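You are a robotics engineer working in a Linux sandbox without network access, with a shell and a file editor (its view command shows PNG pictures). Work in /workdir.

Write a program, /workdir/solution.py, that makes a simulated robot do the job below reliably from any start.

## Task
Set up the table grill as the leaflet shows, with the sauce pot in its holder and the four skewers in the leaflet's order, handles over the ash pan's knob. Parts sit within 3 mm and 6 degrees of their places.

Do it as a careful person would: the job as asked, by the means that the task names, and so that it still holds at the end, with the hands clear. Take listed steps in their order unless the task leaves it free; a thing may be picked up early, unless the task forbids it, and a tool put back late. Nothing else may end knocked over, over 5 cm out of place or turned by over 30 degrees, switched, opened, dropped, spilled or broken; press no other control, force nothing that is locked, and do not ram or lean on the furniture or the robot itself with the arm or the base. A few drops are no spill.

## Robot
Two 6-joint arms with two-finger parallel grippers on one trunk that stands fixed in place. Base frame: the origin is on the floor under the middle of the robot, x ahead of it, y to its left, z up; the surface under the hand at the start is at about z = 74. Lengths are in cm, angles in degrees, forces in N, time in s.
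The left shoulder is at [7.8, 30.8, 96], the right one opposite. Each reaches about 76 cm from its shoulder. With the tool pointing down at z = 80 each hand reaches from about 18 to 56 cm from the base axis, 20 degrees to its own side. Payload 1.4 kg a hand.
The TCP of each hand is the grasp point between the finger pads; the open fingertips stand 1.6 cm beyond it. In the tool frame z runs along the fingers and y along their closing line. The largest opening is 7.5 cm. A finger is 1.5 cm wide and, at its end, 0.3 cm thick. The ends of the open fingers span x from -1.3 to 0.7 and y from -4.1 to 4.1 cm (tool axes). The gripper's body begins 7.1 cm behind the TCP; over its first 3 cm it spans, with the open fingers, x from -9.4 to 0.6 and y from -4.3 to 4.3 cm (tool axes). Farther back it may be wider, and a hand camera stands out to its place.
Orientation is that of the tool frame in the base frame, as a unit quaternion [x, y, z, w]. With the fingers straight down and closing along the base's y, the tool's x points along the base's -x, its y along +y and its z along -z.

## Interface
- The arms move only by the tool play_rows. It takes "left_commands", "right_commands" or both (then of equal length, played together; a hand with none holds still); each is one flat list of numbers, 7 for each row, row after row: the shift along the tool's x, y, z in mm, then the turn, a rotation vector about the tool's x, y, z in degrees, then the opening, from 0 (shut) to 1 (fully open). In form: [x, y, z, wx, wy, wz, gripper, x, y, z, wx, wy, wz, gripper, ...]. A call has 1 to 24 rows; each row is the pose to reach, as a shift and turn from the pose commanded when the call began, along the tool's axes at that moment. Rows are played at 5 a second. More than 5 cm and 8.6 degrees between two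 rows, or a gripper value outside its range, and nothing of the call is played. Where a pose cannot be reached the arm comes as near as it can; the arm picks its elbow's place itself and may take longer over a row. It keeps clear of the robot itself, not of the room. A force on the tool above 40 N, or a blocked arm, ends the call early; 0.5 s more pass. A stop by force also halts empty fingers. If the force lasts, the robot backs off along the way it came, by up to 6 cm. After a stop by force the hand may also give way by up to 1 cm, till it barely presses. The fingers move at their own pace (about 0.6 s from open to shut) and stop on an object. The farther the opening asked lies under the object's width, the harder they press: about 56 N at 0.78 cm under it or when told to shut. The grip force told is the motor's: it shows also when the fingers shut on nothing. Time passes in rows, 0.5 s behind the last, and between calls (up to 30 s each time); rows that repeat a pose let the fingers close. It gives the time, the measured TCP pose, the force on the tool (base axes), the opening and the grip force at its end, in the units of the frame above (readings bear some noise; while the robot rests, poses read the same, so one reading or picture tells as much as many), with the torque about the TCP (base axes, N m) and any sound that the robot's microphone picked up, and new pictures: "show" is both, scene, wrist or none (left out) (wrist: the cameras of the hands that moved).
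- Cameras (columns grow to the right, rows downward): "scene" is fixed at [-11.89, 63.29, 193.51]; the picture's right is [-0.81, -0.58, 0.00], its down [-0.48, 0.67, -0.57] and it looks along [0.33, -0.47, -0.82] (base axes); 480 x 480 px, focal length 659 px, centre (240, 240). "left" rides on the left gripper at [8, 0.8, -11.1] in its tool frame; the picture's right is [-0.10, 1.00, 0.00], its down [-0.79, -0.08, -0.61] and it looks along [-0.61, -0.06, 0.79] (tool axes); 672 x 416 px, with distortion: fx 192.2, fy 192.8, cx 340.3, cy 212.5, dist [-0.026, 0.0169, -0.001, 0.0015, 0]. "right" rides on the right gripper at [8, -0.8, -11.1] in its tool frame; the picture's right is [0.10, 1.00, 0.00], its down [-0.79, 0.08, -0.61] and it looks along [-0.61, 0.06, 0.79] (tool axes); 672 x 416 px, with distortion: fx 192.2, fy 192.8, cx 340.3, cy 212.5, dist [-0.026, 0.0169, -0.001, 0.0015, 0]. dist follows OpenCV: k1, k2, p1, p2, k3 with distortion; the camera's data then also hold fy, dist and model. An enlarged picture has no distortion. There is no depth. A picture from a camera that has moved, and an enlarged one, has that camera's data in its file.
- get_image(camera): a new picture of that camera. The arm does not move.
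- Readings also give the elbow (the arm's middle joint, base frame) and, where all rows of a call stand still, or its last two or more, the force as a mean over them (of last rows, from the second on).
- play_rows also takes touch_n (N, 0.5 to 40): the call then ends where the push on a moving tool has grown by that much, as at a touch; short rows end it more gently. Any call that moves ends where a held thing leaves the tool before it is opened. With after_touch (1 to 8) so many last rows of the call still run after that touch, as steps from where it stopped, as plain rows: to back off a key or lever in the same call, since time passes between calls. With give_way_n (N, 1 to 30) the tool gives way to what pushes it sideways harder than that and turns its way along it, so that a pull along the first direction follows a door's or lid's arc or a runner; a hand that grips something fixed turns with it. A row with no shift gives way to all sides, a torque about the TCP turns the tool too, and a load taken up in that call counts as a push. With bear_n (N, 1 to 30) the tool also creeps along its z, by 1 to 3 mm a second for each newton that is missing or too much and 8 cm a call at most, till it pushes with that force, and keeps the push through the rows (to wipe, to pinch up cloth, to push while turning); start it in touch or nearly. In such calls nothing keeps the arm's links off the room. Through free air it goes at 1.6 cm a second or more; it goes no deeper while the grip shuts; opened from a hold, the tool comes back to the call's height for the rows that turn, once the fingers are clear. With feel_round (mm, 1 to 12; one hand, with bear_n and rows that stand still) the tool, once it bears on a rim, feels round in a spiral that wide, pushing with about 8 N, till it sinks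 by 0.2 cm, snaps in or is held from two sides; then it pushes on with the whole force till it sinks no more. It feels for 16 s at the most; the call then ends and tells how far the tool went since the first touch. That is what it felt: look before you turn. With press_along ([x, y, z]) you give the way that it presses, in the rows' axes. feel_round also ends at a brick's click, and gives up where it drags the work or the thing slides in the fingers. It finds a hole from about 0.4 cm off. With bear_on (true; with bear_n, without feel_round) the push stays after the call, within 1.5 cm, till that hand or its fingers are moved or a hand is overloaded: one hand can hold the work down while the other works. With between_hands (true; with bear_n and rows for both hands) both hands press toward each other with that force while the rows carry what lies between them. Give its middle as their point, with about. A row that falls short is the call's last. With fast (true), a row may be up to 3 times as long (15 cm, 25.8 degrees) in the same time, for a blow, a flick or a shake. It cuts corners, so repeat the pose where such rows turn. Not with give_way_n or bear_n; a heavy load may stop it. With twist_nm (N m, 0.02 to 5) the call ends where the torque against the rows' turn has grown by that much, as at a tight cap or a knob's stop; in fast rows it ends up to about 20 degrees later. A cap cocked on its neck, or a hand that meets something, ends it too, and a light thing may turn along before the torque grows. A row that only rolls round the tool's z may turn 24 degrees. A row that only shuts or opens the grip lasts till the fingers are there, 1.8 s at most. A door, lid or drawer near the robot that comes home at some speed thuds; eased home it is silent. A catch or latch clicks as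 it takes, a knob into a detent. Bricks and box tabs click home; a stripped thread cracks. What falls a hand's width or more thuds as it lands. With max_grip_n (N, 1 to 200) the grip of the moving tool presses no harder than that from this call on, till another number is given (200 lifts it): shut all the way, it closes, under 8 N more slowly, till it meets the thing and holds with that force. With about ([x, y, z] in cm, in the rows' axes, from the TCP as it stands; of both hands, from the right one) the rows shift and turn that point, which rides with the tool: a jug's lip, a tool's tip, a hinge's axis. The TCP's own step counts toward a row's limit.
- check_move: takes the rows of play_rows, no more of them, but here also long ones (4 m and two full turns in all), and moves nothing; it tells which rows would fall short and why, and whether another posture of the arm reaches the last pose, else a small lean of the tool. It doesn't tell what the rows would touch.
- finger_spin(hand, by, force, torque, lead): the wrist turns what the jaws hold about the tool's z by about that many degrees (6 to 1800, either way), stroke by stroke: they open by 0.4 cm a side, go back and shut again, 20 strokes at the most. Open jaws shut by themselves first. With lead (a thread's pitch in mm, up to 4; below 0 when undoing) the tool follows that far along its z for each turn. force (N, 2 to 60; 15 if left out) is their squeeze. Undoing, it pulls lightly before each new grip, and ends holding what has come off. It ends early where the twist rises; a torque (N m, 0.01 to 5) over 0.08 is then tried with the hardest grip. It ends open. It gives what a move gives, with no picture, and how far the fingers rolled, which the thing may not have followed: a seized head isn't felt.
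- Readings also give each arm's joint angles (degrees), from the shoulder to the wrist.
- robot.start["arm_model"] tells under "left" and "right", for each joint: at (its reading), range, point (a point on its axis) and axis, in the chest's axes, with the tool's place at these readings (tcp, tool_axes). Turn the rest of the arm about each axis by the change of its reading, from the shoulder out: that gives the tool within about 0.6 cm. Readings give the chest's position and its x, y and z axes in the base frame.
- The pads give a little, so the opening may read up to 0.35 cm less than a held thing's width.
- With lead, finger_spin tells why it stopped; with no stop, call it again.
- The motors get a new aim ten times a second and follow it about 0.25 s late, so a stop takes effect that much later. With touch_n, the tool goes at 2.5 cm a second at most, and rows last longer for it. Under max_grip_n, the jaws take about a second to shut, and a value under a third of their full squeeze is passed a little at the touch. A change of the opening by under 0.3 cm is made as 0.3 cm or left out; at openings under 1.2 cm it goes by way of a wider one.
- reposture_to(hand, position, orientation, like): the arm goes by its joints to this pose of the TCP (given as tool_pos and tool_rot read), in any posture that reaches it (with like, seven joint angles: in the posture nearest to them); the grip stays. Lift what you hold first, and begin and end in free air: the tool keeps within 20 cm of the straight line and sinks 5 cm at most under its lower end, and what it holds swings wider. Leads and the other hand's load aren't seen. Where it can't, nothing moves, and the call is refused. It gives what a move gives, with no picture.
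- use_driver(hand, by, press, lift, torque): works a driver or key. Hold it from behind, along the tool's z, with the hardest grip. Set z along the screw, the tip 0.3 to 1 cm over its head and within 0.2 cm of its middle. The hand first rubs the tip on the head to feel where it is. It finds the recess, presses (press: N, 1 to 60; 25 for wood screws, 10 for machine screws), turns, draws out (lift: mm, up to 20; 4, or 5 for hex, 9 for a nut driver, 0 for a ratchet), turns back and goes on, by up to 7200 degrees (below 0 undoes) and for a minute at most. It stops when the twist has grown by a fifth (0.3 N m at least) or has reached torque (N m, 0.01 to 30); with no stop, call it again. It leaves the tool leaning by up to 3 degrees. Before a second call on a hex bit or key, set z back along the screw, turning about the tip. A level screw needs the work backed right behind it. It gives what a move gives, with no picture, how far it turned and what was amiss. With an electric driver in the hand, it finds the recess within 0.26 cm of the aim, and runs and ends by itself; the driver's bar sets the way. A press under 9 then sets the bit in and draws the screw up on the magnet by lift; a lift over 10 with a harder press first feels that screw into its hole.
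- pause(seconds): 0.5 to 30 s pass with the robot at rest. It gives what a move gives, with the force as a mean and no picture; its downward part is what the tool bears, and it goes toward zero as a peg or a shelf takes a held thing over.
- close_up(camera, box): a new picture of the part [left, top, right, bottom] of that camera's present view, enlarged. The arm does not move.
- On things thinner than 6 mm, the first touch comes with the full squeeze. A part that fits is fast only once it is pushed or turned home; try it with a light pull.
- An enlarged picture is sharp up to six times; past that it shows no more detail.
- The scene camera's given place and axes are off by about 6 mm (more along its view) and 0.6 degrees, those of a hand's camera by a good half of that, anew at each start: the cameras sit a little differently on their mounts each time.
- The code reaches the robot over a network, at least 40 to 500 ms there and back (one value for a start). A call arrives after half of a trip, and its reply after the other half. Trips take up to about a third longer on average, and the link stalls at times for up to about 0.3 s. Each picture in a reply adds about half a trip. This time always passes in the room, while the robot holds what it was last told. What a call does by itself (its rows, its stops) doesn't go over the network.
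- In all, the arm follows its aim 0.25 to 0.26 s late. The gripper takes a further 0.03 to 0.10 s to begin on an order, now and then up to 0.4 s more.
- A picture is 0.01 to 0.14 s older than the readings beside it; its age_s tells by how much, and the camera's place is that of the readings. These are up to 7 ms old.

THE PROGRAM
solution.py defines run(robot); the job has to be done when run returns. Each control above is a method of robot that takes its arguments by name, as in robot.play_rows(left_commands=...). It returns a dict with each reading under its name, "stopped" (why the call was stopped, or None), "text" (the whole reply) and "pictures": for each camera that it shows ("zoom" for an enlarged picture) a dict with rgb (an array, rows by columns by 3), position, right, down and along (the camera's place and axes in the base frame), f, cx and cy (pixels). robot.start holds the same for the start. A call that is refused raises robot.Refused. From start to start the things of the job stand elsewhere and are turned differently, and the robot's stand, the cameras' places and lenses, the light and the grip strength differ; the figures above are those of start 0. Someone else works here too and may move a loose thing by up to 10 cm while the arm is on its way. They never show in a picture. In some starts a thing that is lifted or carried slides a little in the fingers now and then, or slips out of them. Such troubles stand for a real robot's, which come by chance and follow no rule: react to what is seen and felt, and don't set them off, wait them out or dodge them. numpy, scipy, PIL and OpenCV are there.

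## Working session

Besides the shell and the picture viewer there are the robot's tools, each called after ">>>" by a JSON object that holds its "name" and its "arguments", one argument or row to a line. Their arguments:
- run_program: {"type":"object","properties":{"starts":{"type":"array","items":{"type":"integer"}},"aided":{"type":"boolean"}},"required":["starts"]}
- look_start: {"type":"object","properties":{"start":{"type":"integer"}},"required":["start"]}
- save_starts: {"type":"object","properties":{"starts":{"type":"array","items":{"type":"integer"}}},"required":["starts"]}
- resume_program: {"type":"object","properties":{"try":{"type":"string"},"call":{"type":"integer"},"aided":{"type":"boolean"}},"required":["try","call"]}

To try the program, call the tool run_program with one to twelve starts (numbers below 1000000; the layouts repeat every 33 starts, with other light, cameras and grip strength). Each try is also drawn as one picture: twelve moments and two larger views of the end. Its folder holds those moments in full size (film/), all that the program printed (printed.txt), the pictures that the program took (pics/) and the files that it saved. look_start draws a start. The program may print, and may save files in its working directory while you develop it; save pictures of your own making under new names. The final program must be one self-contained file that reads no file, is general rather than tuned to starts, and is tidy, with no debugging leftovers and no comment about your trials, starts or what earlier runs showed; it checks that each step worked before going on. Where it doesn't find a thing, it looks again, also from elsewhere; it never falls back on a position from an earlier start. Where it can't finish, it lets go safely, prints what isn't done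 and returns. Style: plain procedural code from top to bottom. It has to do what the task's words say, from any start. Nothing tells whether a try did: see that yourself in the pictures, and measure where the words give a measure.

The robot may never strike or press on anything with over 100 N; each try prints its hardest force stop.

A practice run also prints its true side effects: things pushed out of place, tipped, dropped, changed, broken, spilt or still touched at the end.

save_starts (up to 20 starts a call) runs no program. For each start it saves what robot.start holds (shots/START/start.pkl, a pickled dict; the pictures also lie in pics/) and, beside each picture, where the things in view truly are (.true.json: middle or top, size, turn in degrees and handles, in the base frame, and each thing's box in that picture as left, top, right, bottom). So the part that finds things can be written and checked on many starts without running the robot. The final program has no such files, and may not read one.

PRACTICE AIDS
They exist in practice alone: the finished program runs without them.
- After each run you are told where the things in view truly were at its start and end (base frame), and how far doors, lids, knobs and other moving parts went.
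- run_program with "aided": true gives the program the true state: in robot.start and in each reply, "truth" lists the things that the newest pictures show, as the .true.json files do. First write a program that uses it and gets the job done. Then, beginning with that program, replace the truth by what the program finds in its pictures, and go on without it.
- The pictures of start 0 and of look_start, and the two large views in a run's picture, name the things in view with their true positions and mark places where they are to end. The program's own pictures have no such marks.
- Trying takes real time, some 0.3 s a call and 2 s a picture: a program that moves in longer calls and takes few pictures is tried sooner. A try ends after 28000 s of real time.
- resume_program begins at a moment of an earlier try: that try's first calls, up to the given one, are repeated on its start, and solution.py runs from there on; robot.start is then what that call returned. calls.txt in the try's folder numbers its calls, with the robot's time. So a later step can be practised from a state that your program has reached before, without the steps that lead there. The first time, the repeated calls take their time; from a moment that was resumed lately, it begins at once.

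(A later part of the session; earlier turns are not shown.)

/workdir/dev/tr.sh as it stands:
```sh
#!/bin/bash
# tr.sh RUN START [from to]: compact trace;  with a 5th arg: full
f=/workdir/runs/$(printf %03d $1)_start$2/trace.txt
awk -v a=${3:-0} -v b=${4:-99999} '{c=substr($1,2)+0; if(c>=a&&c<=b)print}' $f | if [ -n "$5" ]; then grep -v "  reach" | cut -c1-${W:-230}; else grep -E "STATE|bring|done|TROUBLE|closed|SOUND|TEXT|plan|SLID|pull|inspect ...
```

```bash
cd /workdir; cat src/h_move.py src/f_see.py
```

```text
# ---------------------------------------------------------------- moving the arms
#
# job.aim[hand] is the pose last commanded. The joints stick within a band round their command; rocking the command across
# that band, by FRICTION degrees either way, makes them follow its middle.

FRICTION = np.array([0.45, 1.2, -1.0, -0.85, 0.62, 0.6])


def held_by(job, hand):
    return next((name for name in job.on if job.on[name] == hand), None)


def play(job, hand, aims, **options):
    """Command these poses, one row each; a call that is stopped raises RuntimeError."""
    for first in range(0, len(aims), 24):
        batch = aims[first:first + 24]
        rows = [np.r_[to_six(inv(job.aim[hand]) @ T) * [10, 10, 10, 1, 1, 1], job.opening[hand] / 7.5] for T in batch]
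        job.reply = job.robot.play_rows(**{hand + "_commands": np.ravel(rows).tolist()}, **options)
        job.aim[hand] = read_pose(job.reply, hand) if "out of reach" in job.reply["text"] else batch[-1]
        if job.reply["stopped"]:
            job.aim[hand], load = read_pose(job.reply, hand), held_by(job, hand)
            if load and "left the tool" in job.reply["stopped"]:
                lose(job, load)
            raise RuntimeError(f"the {hand} arm was stopped: {job.reply['stopped']}")


def aim_for(job, hand, T):
    """The command that brings the tool truly to this pose, or near it within the joints' limits."""
    return tool_at(hand, np.clip(joints_to(job, hand, T), LOW + 2, HIGH - 2))


def between(A, B, pace, turn):
    distance, angle = gap(A, B)
    count = int(max(distance / pace, angle / turn)) + 1
    return [blend(A, B, (k + 1) / count) for k in range(count)]


def rocked(hand, aims, sizes):
    signs = np.where(np.arange(len(aims)) % 4 < 2, 1.0, -1.0)
    band = FRICTION * [1, max(np.hypot(aims[-1][0, 3] - 6, aims[-1][1, 3] - 30 * SIDE[hand]) / 44, 1), 1, 1, 1, 1]
    return [tool_at(hand, joints_for(hand, T) + sign * size * band) for T, sign, size in zip(aims, signs, sizes)] + aims[-1:]


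def settle(job, hand):
    """Bring a hand in free air to rest in the middle of its joints' bands."""
    play(job, hand, rocked(hand, [job.aim[hand]] * 14, np.linspace(1.7, 0.9, 14)))
    job.aim[hand] = read_pose(job.reply, hand)


def glide_to_aim(job, hand, aim, pace=0.3):
    path = between(job.aim[hand], aim, pace, 3 * pace)
    play(job, hand, rocked(hand, path + [aim] * 12, np.r_[np.full(len(path), 1.25), np.linspace(1.5, 0.9, 12)]))


def glide(job, hand, T, pace=0.3):
    """Move the tool slowly and exactly along a straight line to a true pose."""
    glide_to_aim(job, hand, aim_for(job, hand, T), pace)


def miss(job, hand, T):
    """How far the ends of the load, or the fingertips, are from where this pose of the tool has them: sideways and in height."""
    load, points = held_by(job, hand), np.array([(1.0, 1, 0), (1, -1, 0), (-1, 1, 0), (-1, -1, 0)]) * 3
    if load:
        points = carry(job.place[load], SHAPES[load]["middle"] + points * np.ptp(SHAPES[load]["corners"], axis=0) / 7)
    off = carry(tool_pose(job, hand), points) - carry(T, points)
    return np.array([np.linalg.norm(off[:, :2], axis=1).max(), np.abs(off[:, 2]).max()])


def reach(job, hand, T, within, tries=4):
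    """Glide to a true pose and take up what the joints lag behind, unless something holds the hand back."""
    for turn in range(tries):
        glide(job, hand, T, 0.5 if gap(tool_pose(job, hand), T)[0] > 3 else 0.3)
        x, y, z = read_pose(job.reply, hand)[:3, 3] - job.aim[hand][:3, 3]
        TRACE('  reach', miss(job, hand, T), read_pose(job.reply, hand)[:3, 3] - job.aim[hand][:3, 3])
        held_back = np.linalg.norm([x, y, max(z, -0.2 * z)]) > 0.9 and headroom(job, hand, tool_pose(job, hand)[None], 0.4)[0] < 0.4
        if np.all(miss(job, hand, T) < within) or held_back:
            break
        job.aim[hand] = blend(job.aim[hand], read_pose(job.reply, hand), 0.7 if turn == 0 else 0.5)


def ease(job, hand, T):
    """Move a few millimetres to a true pose, rocking hardly more than the joints' bands take up."""
    for _ in range(4):
        aim = aim_for(job, hand, T) @ inv(read_pose(job.reply, hand)) @ job.aim[hand]
        aims = [blend(job.aim[hand], aim, min(k / 5, 1)) for k in range(1, 11)]
        play(job, hand, rocked(hand, aims, np.linspace(1.1, 0.9, 10)))
        TRACE('  ease', miss(job, hand, T), (tool_pose(job, hand)[:3, 3] - T[:3, 3]) @ where(job, "grill")[:3, :3])
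        if np.all(miss(job, hand, T) < (0.1, 0.15)):
            break


def set_fingers(job, hand, opening, force=60):
    job.opening[hand] = opening
    play(job, hand, [job.aim[hand]] * 3, max_grip_n=force)
    return job.reply[hand + "_opening"]


def hand_points(job, hand):
    load = held_by(job, hand)
    return np.vstack([BODY, finger_points(7.5)] + ([carry(job.place[load], SKIN[load])] if load else []))


def headroom(job, hand, tools, margin):
    """For each pose of the tool, how high the hand and its load are over what stands within a margin of them."""
    points = spread_out(tools, hand_points(job, hand))
    return (points[..., 2] - under(relief(standing(job), margin), points)).min(1)


def aim_over(job, hand, T):
    """A command for a pose on the way; where the arm is too short for it, it swings up so that nothing hangs any lower."""
    q, points = np.clip(joints_to(job, hand, T), LOW + 2, HIGH - 2), hand_points(job, hand)
    for _ in range(3):
        q[1] -= max(np.max(carry(T, points)[:, 2] - carry(corrected(hand, job.error[hand], q), points)[:, 2]), 0)
    return tool_at(hand, q)


def travel(job, hand, T):
    """Take the hand and what it holds to a true pose, over everything that stands in the way."""
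    a, b = joints_to(job, hand, tool_pose(job, hand)), joints_to(job, hand, T)
    path = np.array([corrected(hand, job.error[hand], q) for q in np.linspace(a, b, int(np.abs(b - a).max() / 2.5) + 2)])
    lifts = np.maximum((6.0 if held_by(job, hand) in FOODS else 4.5) - headroom(job, hand, path, 2.4), 0)
    lifts = np.minimum(np.maximum.accumulate(lifts), np.maximum.accumulate(lifts[::-1])[::-1])
    steps = np.abs(np.arange(len(path))[:, None] - np.arange(len(path)))
    lifts = np.maximum((lifts - np.maximum(steps - 3, 0)).max(1), 0)
    aims = [job.aim[hand]]
    for k, P in enumerate([shift(0, 0, lift) @ P for lift, P in zip(lifts, path)] + [T]):
        aims += between(aims[-1], aim_over(job, hand, P), 2.0 if k in (0, len(path)) else 3.0, 6.0)
        aims += aims[-1:] * 2 * (k in (0, len(path) - 1))
    job.travelled.add(hand)
    play(job, hand, aims[1:])


WORKSPACE = wire([box(-12, 18, -14, 7, 2, 15)], 7)
OPEN_HAND = hull(hand_solids(7.5, 0.5))


def overlooks(job, hand, T):
    """Whether the empty hand in this pose is out of the way and its camera has the whole grill in plain view."""
    if "grill" not in job.place or held_by(job, hand) or T[1, 3] * SIDE[hand] < 41 or T[2, 3] < 97:
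        return False
    camera, points = T @ job.mount[hand], carry(where(job, "grill"), WORKSPACE)
    return np.mean(in_frame(job.lens[hand], carry(inv(camera), points), 25) & ~hidden(camera[:3, 3], points, [(OPEN_HAND, T)])) > 0.9


def stand_by(job, hand):
    """Take a hand out of the other's way, if it can be to where it overlooks the grill."""
    if overlooks(job, hand, tool_pose(job, hand)):
        return
    side, best = SIDE[hand], aimed(hand, (22, 50 * SIDE[hand], 100))
    tools = np.array([shift(x, 46 * side, z) @ spin(2, -side * heading) @ spin(0, -side * lean) @ spin(1, -tilt) @ DOWN
                      for x in (24, 30, 36) for z in (102, 107) for heading in (-20, 0, 20, 40) for lean in (0, 15) for tilt in (10, 25, 40)])
    costs = reach_cost(job, hand, tools, 0) - (tools @ job.mount[hand])[:, 2, 3] / 5 + np.where(headroom(job, hand, tools, 4) > 5, 0, np.inf)
    for k in np.argsort(costs)[:np.isfinite(costs).sum()]:
        if overlooks(job, hand, tools[k] @ spin(1, -3)) and overlooks(job, hand, tools[k] @ spin(1, 3)):
            best = tools[k]
            break
    if np.any(np.array(gap(tool_pose(job, hand), best)) > (5, 10)):
        travel(job, hand, best)


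def go(job, hand, T):
    stand_by(job, OTHER[hand])
    travel(job, hand, T)
    settle(job, hand)
# ---------------------------------------------------------------- what is known of the things, and how views improve it
#
# job.on[name] is what carries a thing: None for the table, another thing or a hand; job.place[name] is its pose on that.
# A view holds the pictures that a hand took from one pose, with the pose that the tool is thought to have had.

def where(job, name):
    carrier = job.on[name]
    if carrier is None:
        return job.place[name]
    return (tool_pose(job, carrier) if carrier in SIDE else where(job, carrier)) @ job.place[name]


def put(job, name, carrier, place):
    job.on[name], job.place[name] = carrier, place


def with_load(job, name):
    """A thing and all that it carries."""
    return [name] + [n for other in job.on if job.on[other] == name for n in with_load(job, other)]


def resting(T):
    return flat(T[0, 3], T[1, 3], yaw_of(T))


def lose(job, name):
    """Note that a thing is no longer where it was thought to be; it is to be sought round that place."""
    put(job, name, None, resting(where(job, name)))
    job.lost.update(with_load(job, name))
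    job.unsure.add(name)


def blockers_of(job, view, leave=()):
    return [(view["cover"], view["tool"])] + [(SHAPES[n], where(job, n)) for n in job.place if n not in leave and n not in job.lost]


def slack_of(job, name, doubt=1.0):
    """How far a thing may lie from where it is thought to be: along, then about, its own axes or those of its hand."""
    if job.on[name] in SIDE:
        return np.array([0.15, 0.03, 0.15, 0.3, 1.0, 0.3]) * max(doubt, 0.5)
    if name == "ash pan" and job.on[name]:
        return np.array([0.1, 0.4 if name in job.unsure else 0.05, 0.01, 0.02, 0.02, 0.5])
    if name in job.unsure and (job.on[name] or name in FOODS) or job.on[name] is None and job.place[name][2, 2] < 0.998:
        return np.array([0.4, 0.4, 0.3, 2, 2, 2])
    if job.on[name] == "grill":
        return np.array([0.02, 0.02, 0.02, 0.1, 0.1, 0.1])
    doubt = 1.0 if name in job.unsure else doubt
    if name in FOODS:
        return np.array((0.3, 0.5, 0.05, 0.3, 0.2, 2) if job.on[name] else (0.5, 0.5, 0.2, 2, 2, 3)) * doubt
    if name in RAILS:
        return np.array([0.15, 0.15, 0.03, 0.3, 0.05, 0.7]) * doubt
    return np.array([0.5, 0.5, 0.02, 0.05, 0.05, 0.05 if name == "pot" else 2]) * doubt


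def match(job, views, names, spreads, start=None, slack=None):
    """Fit the views' tools and the named things to the pictures; start and slack give other first guesses and ties."""
    poses = {name: where(job, name) for name in job.place}
    poses.update({k: view["tool"] for k, view in enumerate(views)})
    hands = {view["hand"]: k for k, view in enumerate(views)}
    poses.update({name: poses[hands[hand]] @ job.place[name] for name, hand in job.on.items() if hand in hands})
    ties = [(None, k, view["guess"], view["slack"]) for k, view in enumerate(views)]
    for name, carrier in job.on.items():
        sigma = (slack or {}).get(name, slack_of(job, name))
        if carrier in hands:
            ties.append((name, hands[carrier], inv(job.place[name]), sigma))
        else:
            ties.append((None, name, poses[name], sigma) if carrier in SIDE else (carrier, name, job.place[name], sigma))
    sightings = [(picture, k, name, SHAPES[name], [(view["cover"], k)] + [(SHAPES[n], n) for n in job.place if n != name and n not in job.lost])
                 for k, view in enumerate(views) for picture in view["pictures"] for name in names]
    return fit({**poses, **(start or {})}, ties, sightings, spreads)


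def adopt(job, views, poses, names):
    hands = {view["hand"]: k for k, view in enumerate(views)}
    for k, view in enumerate(views):
        view["tool"] = poses[k]
    for name in names:
        carrier = hands.get(job.on[name], job.on[name])
        if carrier not in SIDE:
            job.place[name] = poses[name] if carrier is None else inv(poses[carrier]) @ poses[name]


def specks_of(name, count, halo=0):
    """Points spread through the coloured parts of a thing, others on the wood around it, and their colours' numbers."""
    rng, shape = np.random.default_rng(0), SHAPES[name]
    handles = [("handle", rod(x, 3.3, 0.79, -14.5, -7.53, 1)) for x in SLOTS * 6] if name == "skewer rest" and halo else []
    parts = [(list(COLOURS).index(colour), solid.reshape(-1, 3)) for colour, solid in shape["parts"] + handles if colour in COLOURS]
    parts = parts or [(list(COLOURS).index("brown"), solid.reshape(-1, 3)) for _, solid in shape["parts"]]
    areas = np.array([np.prod(np.sort(np.ptp(corners, axis=0))[1:]) for _, corners in parts])
    chosen = [parts[k] for k in np.searchsorted(np.cumsum(areas), (np.arange(count) + 0.5) / count * areas.sum())]
    points = [rng.dirichlet(np.full(len(corners), 1.5 / len(corners))) @ corners for _, corners in chosen]
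    for angle in np.arange(halo) * 2 * np.pi / max(halo, 1):
        way = np.array([np.cos(angle), np.sin(angle), 0])
        points.append(shape["middle"] * [1, 1, 0] + way / np.abs(way / (np.ptp(shape["corners"], axis=0) / 2 + 3)).max())
    return np.array(points), np.array([colour for colour, _ in chosen] + [len(COLOURS) - 1] * halo)


def colour_share(job, views, name, T):
    """How much of the thing's visible surface has the right colour, for the worst of its main colours."""
    if name in RAILS:
        return 0.5
    points, colours = specks_of(name, 150)
    points, total, count = carry(T, points), np.zeros(len(COLOURS)), np.full(len(COLOURS), 2.0)
    for view in views:
        camera = view["tool"] @ view["pictures"][0]["mount"]
        clear = ~hidden(camera[:3, 3], points, blockers_of(job, view, [name]))
        seen = carry(inv(camera), points)
        for picture in view["pictures"]:
            shown = clear & in_frame(picture, seen)
            scores = colour_scores(picture, colour_maps(picture, job.wood[view["hand"]]), seen[shown], colours[shown])
            total += np.bincount(colours[shown], scores, len(COLOURS))
            count += np.bincount(colours[shown], None, len(COLOURS))
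    return (total / count)[np.bincount(colours, None, len(COLOURS)) > 36].min()


def in_camera(camera, poses, points, directions=False):
    V = (inv(camera) @ poses).astype(np.float32)
    return points.astype(np.float32) @ V[:, :3, :3].transpose(0, 2, 1) + (0 if directions else V[:, None, :3, 3])


def flats(xs, ys, yaws, z=TABLE):
    """All poses with these places and turns."""
    x, y, yaw = (a.ravel() for a in np.meshgrid(xs, ys, np.radians(yaws), indexing="ij"))
    T = np.tile(shift(0, 0, z), (len(x), 1, 1))
    T[:, 0, 0], T[:, 0, 1], T[:, 1, 0], T[:, 1, 1], T[:, 0, 3], T[:, 1, 3] = np.cos(yaw), -np.sin(yaw), np.sin(yaw), np.cos(yaw), x, y
    return T


def best_apart(poses, scores, count, distance, angle):
    """The numbers of the best poses, leaving out those that are close to a better one."""
    chosen, scores = [], scores.copy()
    for _ in range(min(count, len(poses))):
        chosen.append(scores.argmax())
        T = poses[chosen[-1]]
        alike = np.einsum("nij,ij->n", poses[:, :3, :3], T[:3, :3]) > 1 + 2 * np.cos(np.radians(angle))
        scores[alike & (np.linalg.norm(poses[:, :3, 3] - T[:3, 3], axis=1) < distance)] = -np.inf
    return chosen


def colour_votes(job, views, name, poses, count, halo=0):
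    """For each pose of a thing, how well the pictures' colours agree where nothing known is in the way."""
    points, colours = specks_of(name, count, halo)
    votes = np.zeros(len(poses))
    for view in views:
        for picture in view["pictures"]:
            camera = view["tool"] @ picture["mount"]
            maps = colour_maps(picture, job.wood[view["hand"]])
            if ("open", name) not in picture:
                u, v = np.meshgrid(np.linspace(0, picture["size"][0], 84), np.linspace(0, picture["size"][1], 52))
                rays = np.c_[(np.c_[u.ravel(), v.ravel()] - picture["centre"]) / picture["f"], np.ones(u.size)] @ camera[:3, :3].T
                far = (camera[2, 3] - TABLE - 5) / np.maximum(-rays[:, 2], 0.2)
                shut = hidden(camera[:3, 3], camera[:3, 3] + rays * far[:, None], blockers_of(job, view, with_load(job, name)))
                picture["open", name] = np.pad(cv2.resize(1 - shut.reshape(u.shape).astype(np.float32), np.array(maps.shape[:0:-1]) - 2), 1)
            maps = (maps - 0.2) * picture["open", name]
            for i in range(0, len(poses), 20000):
                votes[i:i + 20000] += colour_scores(picture, maps, in_camera(camera, poses[i:i + 20000], points), colours).mean(1)
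    return votes


def edge_votes(job, views, name, poses, level):
    """For poses of a thing that lie close together, how well its edges meet those of the pictures."""
    shape, votes = SHAPES[name], np.zeros(len(poses))
    for view in views:
        camera = view["tool"] @ view["pictures"][0]["mount"]
        blockers = blockers_of(job, view, [name])
        shown = [edges_in_view(picture, camera, shape, poses[len(poses) // 2], blockers) for picture in view["pictures"]]
        stride = 1 + sum(map(len, shown)) // 150
        for picture, index in zip(view["pictures"], shown):
            index = index[::stride]
            seen, runs = in_camera(camera, poses, shape["points"][index]), in_camera(camera, poses, shape["runs"][index], True)
            votes += (edge_scores(picture, level, seen, runs) - 0.08) @ shape["lengths"][index] * stride / shape["outline"]
    return votes


def nudged(T, reach, turn, count=7):
    """Poses round T that are shifted along the table and turned about the upright."""
    steps = np.linspace(-1, 1, count)
    return shift(*T[:3, 3]) @ flats(steps * reach, steps * reach, steps * turn, 0) @ pose(T[:3, :3])


def candidates(job, views, name, seeds, depths=(0,)):
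    """The likeliest poses of a thing near the seeds; depths are shifts along the line of sight to try as well."""
    others = relief(standing(job, [name, *job.lost]))
    seeds = seeds[np.mean(under(others, in_camera(np.eye(4), seeds, specks_of(name, 16)[0])) > TABLE + 0.1, 1) < 0.15]
    votes = colour_votes(job, views, name, seeds, 16, 8)
    seeds = seeds[np.argsort(-votes)[:4000]]
    eye = (views[0]["tool"] @ views[0]["pictures"][0]["mount"])[:3, 3]
    found = []
    for seed in seeds[best_apart(seeds, colour_votes(job, views, name, seeds, 100, 40), 12, 3.0, 25)]:
        tried = []
        for depth in depths:
            T = shift(*unit(seed[:3, 3] - eye) * depth) @ seed
            for reach, turn, level in ((2.4, 12, 2), (0.8, 4, 1)):
                poses = nudged(T, reach, turn)
                votes = 2 * edge_votes(job, views, name, poses, level) + colour_votes(job, views, name, poses, 60)
                T = poses[votes.argmax()]
            tried.append((votes.max(), T, pose(T[:3, :3], [*T[:2, 3], seed[2, 3]])))
        found.append(max(tried, key=lambda trial: trial[0]))
    votes, poses, resting = map(np.array, zip(*found))
    return [(poses[k], resting[k]) for k in best_apart(poses, votes, 3, 1.0, 8)]


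def propped_candidates(job, views, name, near):
    """The likeliest poses near a place for a fallen thing that leans on what stands there."""
    leans = [spin(0, a) for a in (-32, -16, 0, 16, 32)] if name in FOODS else [spin(axis, a) for axis in (0, 1) for a in (-24, -9, 9, 24)]
    seeds = np.concatenate([table_seeds(job, name, near) @ lean for lean in leans])
    points = in_camera(np.eye(4), seeds, SKIN[name][::2])
    ground = under(relief(standing(job, [name, *job.lost])), points)
    lift = (ground - points[..., 2]).max(1, keepdims=True)
    seeds[:, 2, 3] += lift[:, 0]
    seeds = seeds[np.any((ground > TABLE + 0.1) & (points[..., 2] + lift < ground + 1.5), 1)]
    seeds = seeds[np.argsort(-colour_votes(job, views, name, seeds, 16))[:4000]]
    rng, middle, found = np.random.default_rng(0), shift(*SHAPES[name]["middle"]), []
    for T in seeds[best_apart(seeds, colour_votes(job, views, name, seeds, 100), 8, 2.5, 18)]:
        for size, level in ((1.0, 2), (0.7, 2), (0.5, 2), (0.35, 1), (0.2, 1)):
            steps = rng.normal(0, size, (301, 6)) * [1, 1, 1, 7, 7 * (name not in FOODS), 7] * (np.arange(301) != 150)[:, None]
            poses = T @ middle @ np.array([from_six(step) for step in steps]) @ inv(middle)
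            votes = 2 * edge_votes(job, views, name, poses, level) + colour_votes(job, views, name, poses, 60)
            T = poses[votes.argmax()]
        found.append((votes.max(), T))
    return [(T, T) for _, T in sorted(found, key=lambda trial: -trial[0])[:3]]


def locate(job, views, name, guesses, carrier=None):
    """The guesses that the pictures bear out, each with its mark and the fitted poses.

    Each guess is a pose that the pictures suggest and the nearest pose in which the thing could rest.
    """
    trials, known = [], (dict(job.on), dict(job.place))
    for T, resting in guesses:
        put(job, name, carrier, resting if carrier is None else inv(where(job, carrier)) @ resting)
        start = {n: T @ inv(resting) @ where(job, n) for n in with_load(job, name)}
        poses, shares = match(job, views, [name], (0.8, 0.8, 0.6, 0.5, 0.4, 0.3, 0.2, 0.2), start)
        share, length = shares.get(name, (0, 0))
        colour = colour_share(job, [{**view, "tool": poses[k]} for k, view in enumerate(views)], name, poses[name])
        TRACE('  locate', name, 'share %.2f colour %.2f length %d' % (share, colour, length), poses[name][:3, 3], '%.0f' % yaw_of(poses[name]))
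        mark = share + 0.5 * colour + 0.15 * np.log(share * length / SHAPES[name]["outline"] / 10 + 1e-6)
        legible = name == "leaflet" and best_reading(views, poses[name])[0] < 3
        if name == "leaflet": TRACE('  legible', best_reading(views, poses[name]))
        if legible or share > 0.5 and colour > 0.25 and length > (400 if name == "leaflet" else 100):
            trials.append(SimpleNamespace(mark=mark + legible, share=share, poses=poses, base=carrier))
    job.on, job.place = known
    return trials


def steadied(views, doubt=1.0):
    return [{**view, "guess": view["tool"], "slack": np.repeat([0.2, 0.5], 3) * doubt} for view in views]


def table_seeds(job, name, near=None):
    """Poses in which a thing may stand or lie on the table, anywhere or near a known place; the leaflet stands behind the rest."""
    xs, ys = np.arange(20, 90, 1.5), np.arange(-84, 50, 1.5)
    if near is not None:
        xs, ys = xs[np.abs(xs - near[0, 3]) < 16], ys[np.abs(ys - near[1, 3]) < 16]
    if name == "leaflet":
        others = [where(job, other)[1, 3] for other in job.place]
        return flats(np.arange(54, 100, 2.0), np.arange(min(others) - 16, max(others) + 1, 2.0), np.arange(-135, -44, 9))
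    yaws = [0] if name == "pot" else np.arange(0, 180 if name in ("grate", "rail stand") else 360, 15)
    return flats(xs, ys, yaws, TABLE + (1.4 if name in FOODS else 0))


def anchor(job, views):
    """Correct the hands' first views by the grill; it tells how each camera stands to the table and to the other one."""
    found = []
    for view in views:
        guesses = candidates(job, [view], "grill", table_seeds(job, "grill"), (-6, -3, 0, 3, 6))
        guesses += [(T @ spin(2, 180), resting @ spin(2, 180)) for T, resting in guesses[:1]]
        found.append((max([(t.mark, t.poses) for t in locate(job, [view], "grill", guesses)] + [(0, None)], key=lambda pair: pair[0]), view))
    (_, best), _ = max(found, key=lambda pair: pair[0][0])
    good = []
    for (mark, poses), view in found:
        if mark > 0.8:
            same = min((best["grill"] @ spin(2, a) for a in (0, 180)), key=lambda T: gap(T, poses["grill"])[1])
            if np.all(np.array(gap(same, poses["grill"])) < (12, 15)):
                put(job, "grill", None, best["grill"])
                view["tool"] = same @ inv(poses["grill"]) @ poses[0]
                good.append(view)
    return good


def plainly_seen(share, length):
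    """Whether enough of a thing's edges are matched to trust its fitted pose; a mere glimpse may fit in the wrong place."""
    return share > 0.5 and length > 600


def improve(job, views, spreads=(0.5, 0.4, 0.3, 0.2)):
    poses, shares = match(job, views, [name for name in job.place if name not in job.lost], spreads)
    adopt(job, views, poses, [name for name in shares if plainly_seen(*shares[name])])


def seats_on(job, name, base):
    """The free poses in which the grill, the rail stand or the skewer rest can bear a part."""
    tipped = ((0, 0), (1.8, 0), (3.6, 0), (4.6, 14), (6.2, 12.5), (7.8, 10))
    seats = {("ash pan", "grill"): [shift(0, -6.5, 1.4) @ spin(0, tilt) @ shift(0, -out, 0) for out, tilt in tipped],
             ("grate", "grill"): [shift(0, 0, 4.58) @ spin(2, a) for a in (0, 180)],
             ("pot", "grill"): [shift(16, 0, 5.0) @ spin(2, a) for a in range(0, 360, 30)],
             ("rail", "grill"): [shift(0, y, 7.0) @ spin(2, a) for y in (-5, 5) for a in (0, 180)],
             ("rail", "rail stand"): [shift(0, y, 0.4) @ spin(2, a) for y in (-2.2, 2.2) for a in (0, 180)],
             ("skewer", "grill"): [shift(x, 0, 11.8) for x in SLOTS],
             ("skewer", "skewer rest"): [spin(2, a) @ shift(x, 0, 3.3) for x in SLOTS for a in (0, 180)]}
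    kind, alike = ("rail", RAILS) if name in RAILS else ("skewer", FOODS) if name in FOODS else (name, ())
    taken = [job.place[n][:3, 3] for n in alike if n != name and job.on.get(n) == base]
    return [T for T in seats.get((kind, base), []) if all(np.linalg.norm(T[:3, 3] - p) > 2 for p in taken)]


def enter(job, views, name, near=None):
    """Search the views for a thing and enter it among the known things: in the seats that it may have, on the table and,
    once it has been handled, leaning on others. A rack looks alike from both sides, so it is taken to face as it did."""
    trials, steady = [], steadied(views)
    for base in RACKS + ("grill",) * (name in job.handled):
        if base in job.place and seats_on(job, name, base) and not trials:
            seats = where(job, base) @ np.array(seats_on(job, name, base))
            seats = seats[::2] if name in RAILS else seats[np.argsort(-colour_votes(job, views, name, seats, 100))[:6 if name == "ash pan" else 2]]
            trials += locate(job, steady, name, zip(seats, seats), base)
    fallen = name in job.handled and near is not None and name in ("ash pan", "grate", *FOODS)
    if name not in RAILS and (not trials or fallen and max(trial.share for trial in trials) < 0.7):
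        trials += locate(job, steady, name, candidates(job, views, name, table_seeds(job, name, near)))
    if fallen and not any(trial.share > 0.7 for trial in trials):
        trials += locate(job, steady, name, propped_candidates(job, views, name, near))
    if trials:
        best = max(trials, key=lambda trial: trial.mark)
        T = best.poses[name] if best.base is None else inv(best.poses[best.base]) @ best.poses[name]
        turned = name in RACKS and name in job.place and gap(T, job.place[name])[1] > 90
        put(job, name, best.base, T @ spin(2, 180 * turned))
        job.lost.discard(name)
        improve(job, views)
    return bool(trials)


def learn_wood(job, view):
    """The table's colour as this hand's camera shows it."""
    points, found = flats(np.arange(34, 64, 1.0), np.arange(-60, 20, 1.0), [0])[:, :3, 3], []
    for picture in view["pictures"]:
        seen = carry(inv(view["tool"] @ picture["mount"]), points)
        pixels = project(picture, seen[in_frame(picture, seen)])
        found += list(tints(sample(picture["tones"][0], pixels[None]))[0]) if len(pixels) else []
    found = np.array(found)
    middle = np.median(found, 0)
    for width in (2.0, 1.5, 1.0, 1.0):
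        middle = np.median(found[np.all(np.abs(found - middle) < width * np.array([0.3, 0.05, 0.05]), 1)], 0)
    job.wood[view["hand"]] = middle
```

```bash
cd /workdir/dev; W=200 ./tr.sh 33 130 240 535 f | grep -v -E "locate" | head -170
```

```text
[240 645 726] closed grate 0.78 [-0.07 -0.16 -0.12  0.09 -0.22  0.03]
[249 664 749]   register 0 0.73 [-0.06  0.12 -0.26  0.05  0.58  0.07]
[249 664 750]   register 0 0.73 [ 0.5   0.16 -0.24  0.17  0.98 -0.45]
[249 664 750] look 37 lr corr 0.37 1.2 *grill 0.61/5882 *grate 0.83/27697 peppe 0.48/636  | grate true [ -1.96 -10.88  11.6 ] err [0.   0.06 0.21] yaw -0.1 tilt 5 est 4.7
[257 692 777] look 38 l corr 0.15 0.1 *grill 0.47/290 *grate 0.83/17674  | grate true [ 0.27 -0.15 11.6 ] err [-0.22  0.08  0.04] yaw -0.1 tilt 1 est 0.2
[257 692 777] home grill grate 5.60 [0.11 0.16]
[261 701 787] look 39 l corr 0.10 0.1 *grill 0.67/4528 *grate 0.85/17249  | grate true [ 0.3  -0.05  9.6 ] err [-0.29  0.08  0.1 ] yaw -0.1 tilt 0 est 0.1
[261 701 787] home grill grate 3.60 [0.04 0.09]
[265 711 799] look 40 l corr 0.14 0.1 *grill 0.59/5062  | grate true [ 0.3  -0.05  6.3 ] err [-0.22  0.15  0.06] yaw 0.1 tilt 0 est 0.1
[265 711 799] home grill grate 0.35 [0.13 0.17]
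[271 722 808] look 41 l corr 0.15 0.1 *grill 0.74/3920 skewe 0.46/845 *grate 0.83/9333 peppe 0.48/659  | grate true [ 0.3  -0.05  6.2 ] err [-0.06  0.08  0.05] yaw 0.2 tilt 0 est 0.4
[271 722 808] done grate [0.24 0.03 0.08 0.42]
[271 722 808] STATE grate
[281 750 829]   register 0 0.76 [-0.27 -0.11 -0.29 -0.34 -0.76  0.38]
[281 750 829]   register 0 0.85 [ 0.09 -0.    0.16 -0.11  0.04  0.1 ]
[281 750 830] look 42 rl corr 0.24 0.1 skewe 0.45/1017 *grate 0.74/17835 secon 0.47/499 
[285 759 837] look 43 rl corr 0.03 0.1 *grate 0.78/17121 
[285 759 837] home grate None 3.60 [0.18 0.22]
[289 765 844] look 44 rl corr 0.03 0.1 *grate 0.80/17017 
[289 765 844] home grate None 0 [0.08 0.16]
[290 769 847] closed grate 0.78 [-0.01  0.06  0.15 -0.2  -0.05 -0.28]
[296 780 869] look 45 rl corr 0.10 0.1 *grill 0.84/6659 *grate 0.81/16337  | grate true [-0.02 -0.05  6.2 ] err [-0.24  0.02  0.15] yaw 0.2 tilt 0 est 0.5
[296 780 869] home grill grate 0.35 [0.28 0.26]
[302 792 888] look 46 rl corr 0.03 0.1 *grill 0.86/6913 *grate 0.81/16665  | grate true [ 0.33 -0.27  6.2 ] err [-0.33  0.    0.13] yaw -0.1 tilt 0 est 0.4
[302 792 888] home grill grate 0.35 [0.28 0.26]
[306 798 897] look 47 rl corr 0.06 0.1 *grill 0.85/6428 *grate 0.82/16514  | grate true [ 0.3  -0.05  6.2 ] err [-0.12 -0.01  0.08] yaw 0.0 tilt 0 est 0.5
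[306 798 897] home grill grate 0.35 [0.19 0.32]
[312 810 913] look 48 rl corr 0.02 0.1 *grill 0.86/6463 *grate 0.81/16620  | grate true [ 0.24 -0.24  6.3 ] err [-0.29 -0.01  0.05] yaw -0.0 tilt 0 est 0.5
[312 810 913] home grill grate 0.35 [0.26 0.24]
[319 822 923] look 49 rl corr 0.05 0.2 *grill 0.82/6390 *grate 0.78/16659  | grate true [ 0.24 -0.24  6.2 ] err [-0.1   0.    0.08] yaw -0.1 tilt 0 est 0.1
[319 822 923] done grate [ 0.14 -0.24  0.11  0.18]
[319 822 923] STATE grate
[324 830 930]   register 0 0.86 [-0.04  0.08 -0.14 -0.03  0.03  0.15]
[324 830 931] look 50 rl corr 0.13 0.3 *grate 0.80/15974 
[328 837 937] look 51 rl corr 0.08 0.2 *grate 0.77/17191 
[328 837 937] home grate None 3.60 [0.09 0.35]
[332 844 944] look 52 rl corr 0.09 0.2 *grate 0.81/16565 
[332 844 944] home grate None 0 [0.16 0.13]
[333 847 946] closed grate 0.78 [-0.15  0.03  0.11 -0.11 -0.24  0.07]
[339 858 966] look 53 rl corr 0.06 0.1 *grill 0.83/6642 *grate 0.81/16619  | grate true [ 0.08 -0.09  6.2 ] err [-0.25  0.01  0.11] yaw -0.1 tilt 0 est 0.3
[339 858 966] home grill grate 0.35 [0.2  0.24]
[345 871 984] look 54 rl corr 0.03 0.1 *grill 0.84/6443 *grate 0.82/16687  | grate true [ 0.33 -0.27  6.2 ] err [-0.24  0.07  0.09] yaw -0.1 tilt 0 est 0.5
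[345 871 984] home grill grate 0.35 [0.23 0.32]
[351 883 1000] look 55 rl corr 0.06 0.1 *grill 0.85/6448 *grate 0.81/16707  | grate true [ 0.17 -0.12  6.2 ] err [-0.21 -0.05  0.12] yaw 0.1 tilt 0 est 0.5
[351 883 1000] home grill grate 0.35 [0.18 0.27]
[357 896 1014] look 56 rl corr 0.07 0.1 *grill 0.86/6630 *grate 0.80/16825  | grate true [ 0.3  -0.05  6.4 ] err [-0.21  0.03  0.1 ] yaw 0.1 tilt 0 est 0.3
[357 896 1014] home grill grate 0.35 [0.1  0.07]
[364 908 1024] look 57 rl corr 0.08 0.1 *grill 0.79/6942 *grate 0.78/17093  | grate true [ 0.3  -0.05  6.2 ] err [0.01 0.05 0.01] yaw 0.1 tilt 0 est 0.4
[364 908 1024] done grate [ 0.31 -0.    0.04  0.36]
[364 908 1024] STATE grate
[364 908 1024] bring grate 0.00 right 1 True
[369 916 1032]   register 0 0.85 [-0.14  0.03 -0.05  0.    0.17  0.12]
[369 916 1032] look 58 rl corr 0.16 0.3 *grate 0.80/16395 
[373 923 1039] look 59 rl corr 0.04 0.1 *grate 0.79/17080 
[373 923 1039] home grate None 3.60 [0.07 0.29]
[378 934 1048] look 60 rl corr 0.08 0.2 *grate 0.81/16862 
[378 934 1048] home grate None 0 [0.2  0.23]
[379 937 1050] closed grate 0.78 [-0.01  0.19 -0.21 -0.27  0.05 -0.11]
[386 953 1073]   register 0 0.82 [ 0.03 -0.02 -0.07 -0.14 -0.23 -0.  ]
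[386 953 1074] look 61 rl corr 0.08 0.6 *grill 0.80/7093 *grate 0.83/21391  | grate true [  0.2  -11.69  13.  ] err [0.1  0.01 0.09] yaw 0.4 tilt 1 est 1.6
[394 976 1101] look 62 rl corr 0.20 0.6 *grill 0.76/5166 *grate 0.72/20320  | grate true [-0.05 -0.15 11.2 ] err [0.37 0.04 0.12] yaw -0.1 tilt 1 est 1.4
[394 976 1101] home grill grate 5.60 [0.35 0.7 ]
[398 982 1110] look 63 rl corr 0.13 0.1 *grill 0.78/4652 *grate 0.72/19754  | grate true [-0.4   0.07 11.5 ] err [ 0.52 -0.02  0.11] yaw -0.1 tilt 1 est 0.3
[398 982 1110] home grill grate 5.60 [0.15 0.2 ]
[402 988 1120] look 64 rl corr 0.08 0.1 *grill 0.69/6672 *grate 0.73/19539  | grate true [-1.03  0.06 10.7 ] err [0.67 0.01 0.02] yaw 0.1 tilt 1 est 1.9
[402 988 1120] home grill grate 3.60 [0.38 1.27]
[408 1002 1137] look 65 rl corr 0.07 0.2 *grill 0.73/4861 *grate 0.73/19777 skewe 0.47/724  | grate true [-0.81 -0.22 11.5 ] err [0.85 0.05 0.02] yaw 0.1 tilt 2 est 0.5
[408 1002 1137] home grill grate 5.60 [0.2  0.33]
[412 1008 1148] look 66 rl corr 0.07 0.2 *grill 0.70/6762 *grate 0.73/19681  | grate true [-1.16 -0.   10.8 ] err [ 0.84  0.03 -0.03] yaw -0.2 tilt 0 est 1.5
[412 1008 1148] home grill grate 3.60 [0.33 1.26]
[416 1015 1157] look 67 rl corr 0.05 0.1 *grill 0.75/5039 *grate 0.72/19657  | grate true [-0.84  0.   11.6 ] err [ 0.92 -0.01  0.08] yaw 0.2 tilt 1 est 0.1
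[416 1015 1157] home grill grate 5.60 [0.11 0.11]
[420 1022 1167] look 68 rl corr 0.07 0.1 *grill 0.68/6694 *grate 0.75/19708  | grate true [-1.31 -0.16 10.7 ] err [ 0.99  0.   -0.01] yaw 0.2 tilt 1 est 1.6
[420 1022 1167] home grill grate 3.60 [0.38 1.17]
[424 1028 1176] look 69 rl corr 0.07 0.1 *grill 0.67/3547 *grate 0.73/19627  | grate true [-1.06 -0.03 11.8 ] err [ 1.15 -0.03  0.05] yaw 0.2 tilt 1 est 0.3
[424 1028 1176] home grill grate 5.60 [0.14 0.13]
[428 1035 1187] look 70 rl corr 0.06 0.1 *grill 0.70/6877 *grate 0.75/19696  | grate true [-1.41 -0.13 10.7 ] err [ 1.01 -0.    0.01] yaw 0.1 tilt 0 est 1.4
[428 1035 1187] home grill grate 3.60 [0.43 1.16]
[428 1035 1187] TROUBLE the grate does not go into its place
[430 1044 1195] STATE grate
[430 1044 1195] bring grate 2.00 right 1 True
[435 1053 1206]   register 2 0.80 [ 1.    0.04 -0.24  0.22 -0.77 -0.11]
[435 1053 1207] look 71 rl corr 0.79 0.8 *grill 0.80/8334 *grate 0.84/20994  | grate true [ -0.95 -11.    14.5 ] err [0.04 0.   0.06] yaw 0.4 tilt 1 est 1.5
[441 1069 1225] look 72 rl corr 0.17 0.7 *grill 0.75/4946 *grate 0.73/19763  | grate true [-0.21  0.01 11.5 ] err [0.43 0.01 0.24] yaw -0.1 tilt 1 est 1.0
[441 1069 1225] home grill grate 5.60 [0.24 0.13]
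[446 1078 1237] look 73 rl corr 0.13 0.3 *grill 0.74/4243 *grate 0.73/19683  | grate true [-0.3   0.04 11.5 ] err [0.58 0.02 0.09] yaw 0.6 tilt 0 est 1.0
[446 1078 1237] home grill grate 5.60 [0.34 0.34]
[451 1087 1248] look 74 rl corr 0.07 0.2 *grill 0.79/4024 *grate 0.72/19737  | grate true [-0.55 -0.09 11.7 ] err [0.66 0.03 0.08] yaw 0.7 tilt 1 est 0.3
[451 1087 1249] home grill grate 5.60 [0.16 0.07]
[455 1094 1259] look 75 rl corr 0.06 0.1 *grill 0.72/7077 *grate 0.74/19686 skewe 0.49/661  | grate true [-1.19 -0.1  10.6 ] err [0.79 0.04 0.07] yaw -0.2 tilt 1 est 2.0
[455 1094 1259] home grill grate 3.60 [0.43 1.21]
[460 1104 1273] look 76 rl corr 0.02 0.1 *grill 0.76/3651 *grate 0.73/19734  | grate true [-0.71  0.07 11.8 ] err [ 0.64 -0.04  0.11] yaw 0.1 tilt 1 est 0.1
[460 1104 1273] home grill grate 5.60 [0.08 0.17]
[464 1111 1283] look 77 rl corr 0.04 0.1 *grill 0.71/6575 *grate 0.74/19784  | grate true [-1.   -0.16 10.8 ] err [0.74 0.04 0.03] yaw 0.0 tilt 0 est 1.1
[464 1111 1283] home grill grate 3.60 [0.28 1.25]
[468 1117 1293] look 78 rl corr 0.07 0.2 *grill 0.73/4474 *grate 0.73/19666  | grate true [-0.74 -0.03 11.8 ] err [ 0.79  0.02 -0.03] yaw -0.1 tilt 1 est 0.2
[468 1117 1293] home grill grate 5.60 [0.06 0.02]
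[472 1124 1303] look 79 rl corr 0.07 0.2 *grill 0.70/6725 *grate 0.74/19784  | grate true [-1.09 -0.13 10.7 ] err [ 0.82 -0.04  0.03] yaw -0.0 tilt 0 est 1.4
[472 1124 1303] home grill grate 3.60 [0.31 1.18]
[476 1130 1313] look 80 rl corr 0.05 0.1 *grill 0.73/4283 *grate 0.71/19745  | grate true [-0.84  0.   11.7 ] err [ 0.8  -0.04  0.1 ] yaw -0.1 tilt 1 est 0.4
[476 1130 1313] home grill grate 5.60 [0.06 0.1 ]
[480 1137 1324] look 81 rl corr 0.03 0.2 *grill 0.70/7027 *grate 0.72/19755  | grate true [-1.28 -0.06 10.8 ] err [0.82 0.03 0.05] yaw -0.0 tilt 0 est 1.2
[480 1137 1324] home grill grate 3.60 [0.46 1.28]
[480 1137 1324] TROUBLE the grate does not go into its place
[482 1146 1333] TROUBLE there is no room to set the grate down
[482 1146 1333] STATE grate
[482 1146 1333] bring grate 2.00 right 1 True
[487 1156 1348]   register 2 0.72 [ 1.   -0.02 -0.1   0.   -1.18  0.91]
[487 1156 1349]   SLID grate [0.6  0.72 0.52 0.48] [-0.01 -0.   -0.34  0.05  2.4  -0.13]
[487 1156 1349] look 82 rl corr 0.51 0.9 *grill 0.81/8155 *grate 0.85/20224  | grate true [ -0.66 -11.1   14.7 ] err [0.01 0.01 0.1 ] yaw 0.5 tilt 1 est 1.0
[494 1176 1372] look 83 rl corr 0.14 0.2 *grill 0.70/3932 *grate 0.84/19708  | grate true [-0.27  0.13 11.7 ] err [0.18 0.04 0.05] yaw -0.1 tilt 0 est 0.2
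[494 1176 1372] home grill grate 5.60 [0.23 0.05]
[498 1182 1379] look 84 rl corr 0.04 0.1 *grill 0.68/4916 *grate 0.83/19745  | grate true [-0.33 -0.06 11.5 ] err [0.29 0.04 0.11] yaw 0.0 tilt 0 est 0.4
[498 1182 1379] home grill grate 5.60 [0.04 0.2 ]
[502 1188 1390] look 85 rl corr 0.05 0.1 *grill 0.71/5601 *grate 0.83/19743  | grate true [-0.33 -0.37 10.7 ] err [ 0.31 -0.    0.1 ] yaw -0.1 tilt 1 est 0.7
[502 1188 1390] home grill grate 3.60 [0.38 1.11]
[507 1198 1403] look 86 rl corr 0.10 0.2 *grill 0.71/4986 *grate 0.84/19674  | grate true [-0.21  0.01 11.5 ] err [0.28 0.03 0.03] yaw -0.0 tilt 0 est 0.3
[507 1198 1403] home grill grate 5.60 [0.09 0.27]
[511 1205 1412] look 87 rl corr 0.11 0.1 *grill 0.73/7038 *grate 0.83/19071  | grate true [-0.37  0.16 10.  ] err [ 0.36 -0.03  0.04] yaw -0.0 tilt 0 est 0.4
[511 1205 1412] home grill grate 3.60 [0.15 0.32]
[515 1211 1422] look 88 rl corr 0.09 0.5 *grill 0.78/6235 *grate 0.80/16397  | grate true [-0.33 -0.06  6.8 ] err [ 0.45  0.1  -0.02] yaw -0.1 tilt 0 est 0.3
[515 1211 1422] home grill grate 0.35 [0.13 0.31]
[520 1220 1435] look 89 rl corr 0.11 0.2 *grill 0.79/6573 *grate 0.79/16304  | grate true [-0.36 -0.15  6.5 ] err [0.48 0.07 0.01] yaw -0.2 tilt 0 est 0.3
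[520 1220 1435] home grill grate 0.35 [0.17 0.06]
[524 1226 1444] look 90 rl corr 0.07 0.1 *grill 0.77/6207 *grate 0.79/16207  | grate true [-0.4   0.07  6.6 ] err [ 0.45  0.03 -0.  ] yaw -0.2 tilt 1 est 0.4
[524 1226 1444] home grill grate 0.35 [0.14 0.15]
[531 1238 1455] look 91 rl corr 0.07 0.3 *grill 0.66/7564 *grate 0.74/16531  | grate true [-0.4   0.07  6.2 ] err [ 0.5   0.04 -0.05] yaw -0.0 tilt 0 est 0.2
[531 1238 1455] done grate [ 0.1   0.11 -0.02  0.25]
[531 1238 1455] STATE grate
[531 1238 1455] STATE first rail
[531 1238 1456] bring first rail 1.17 left 15 True
```

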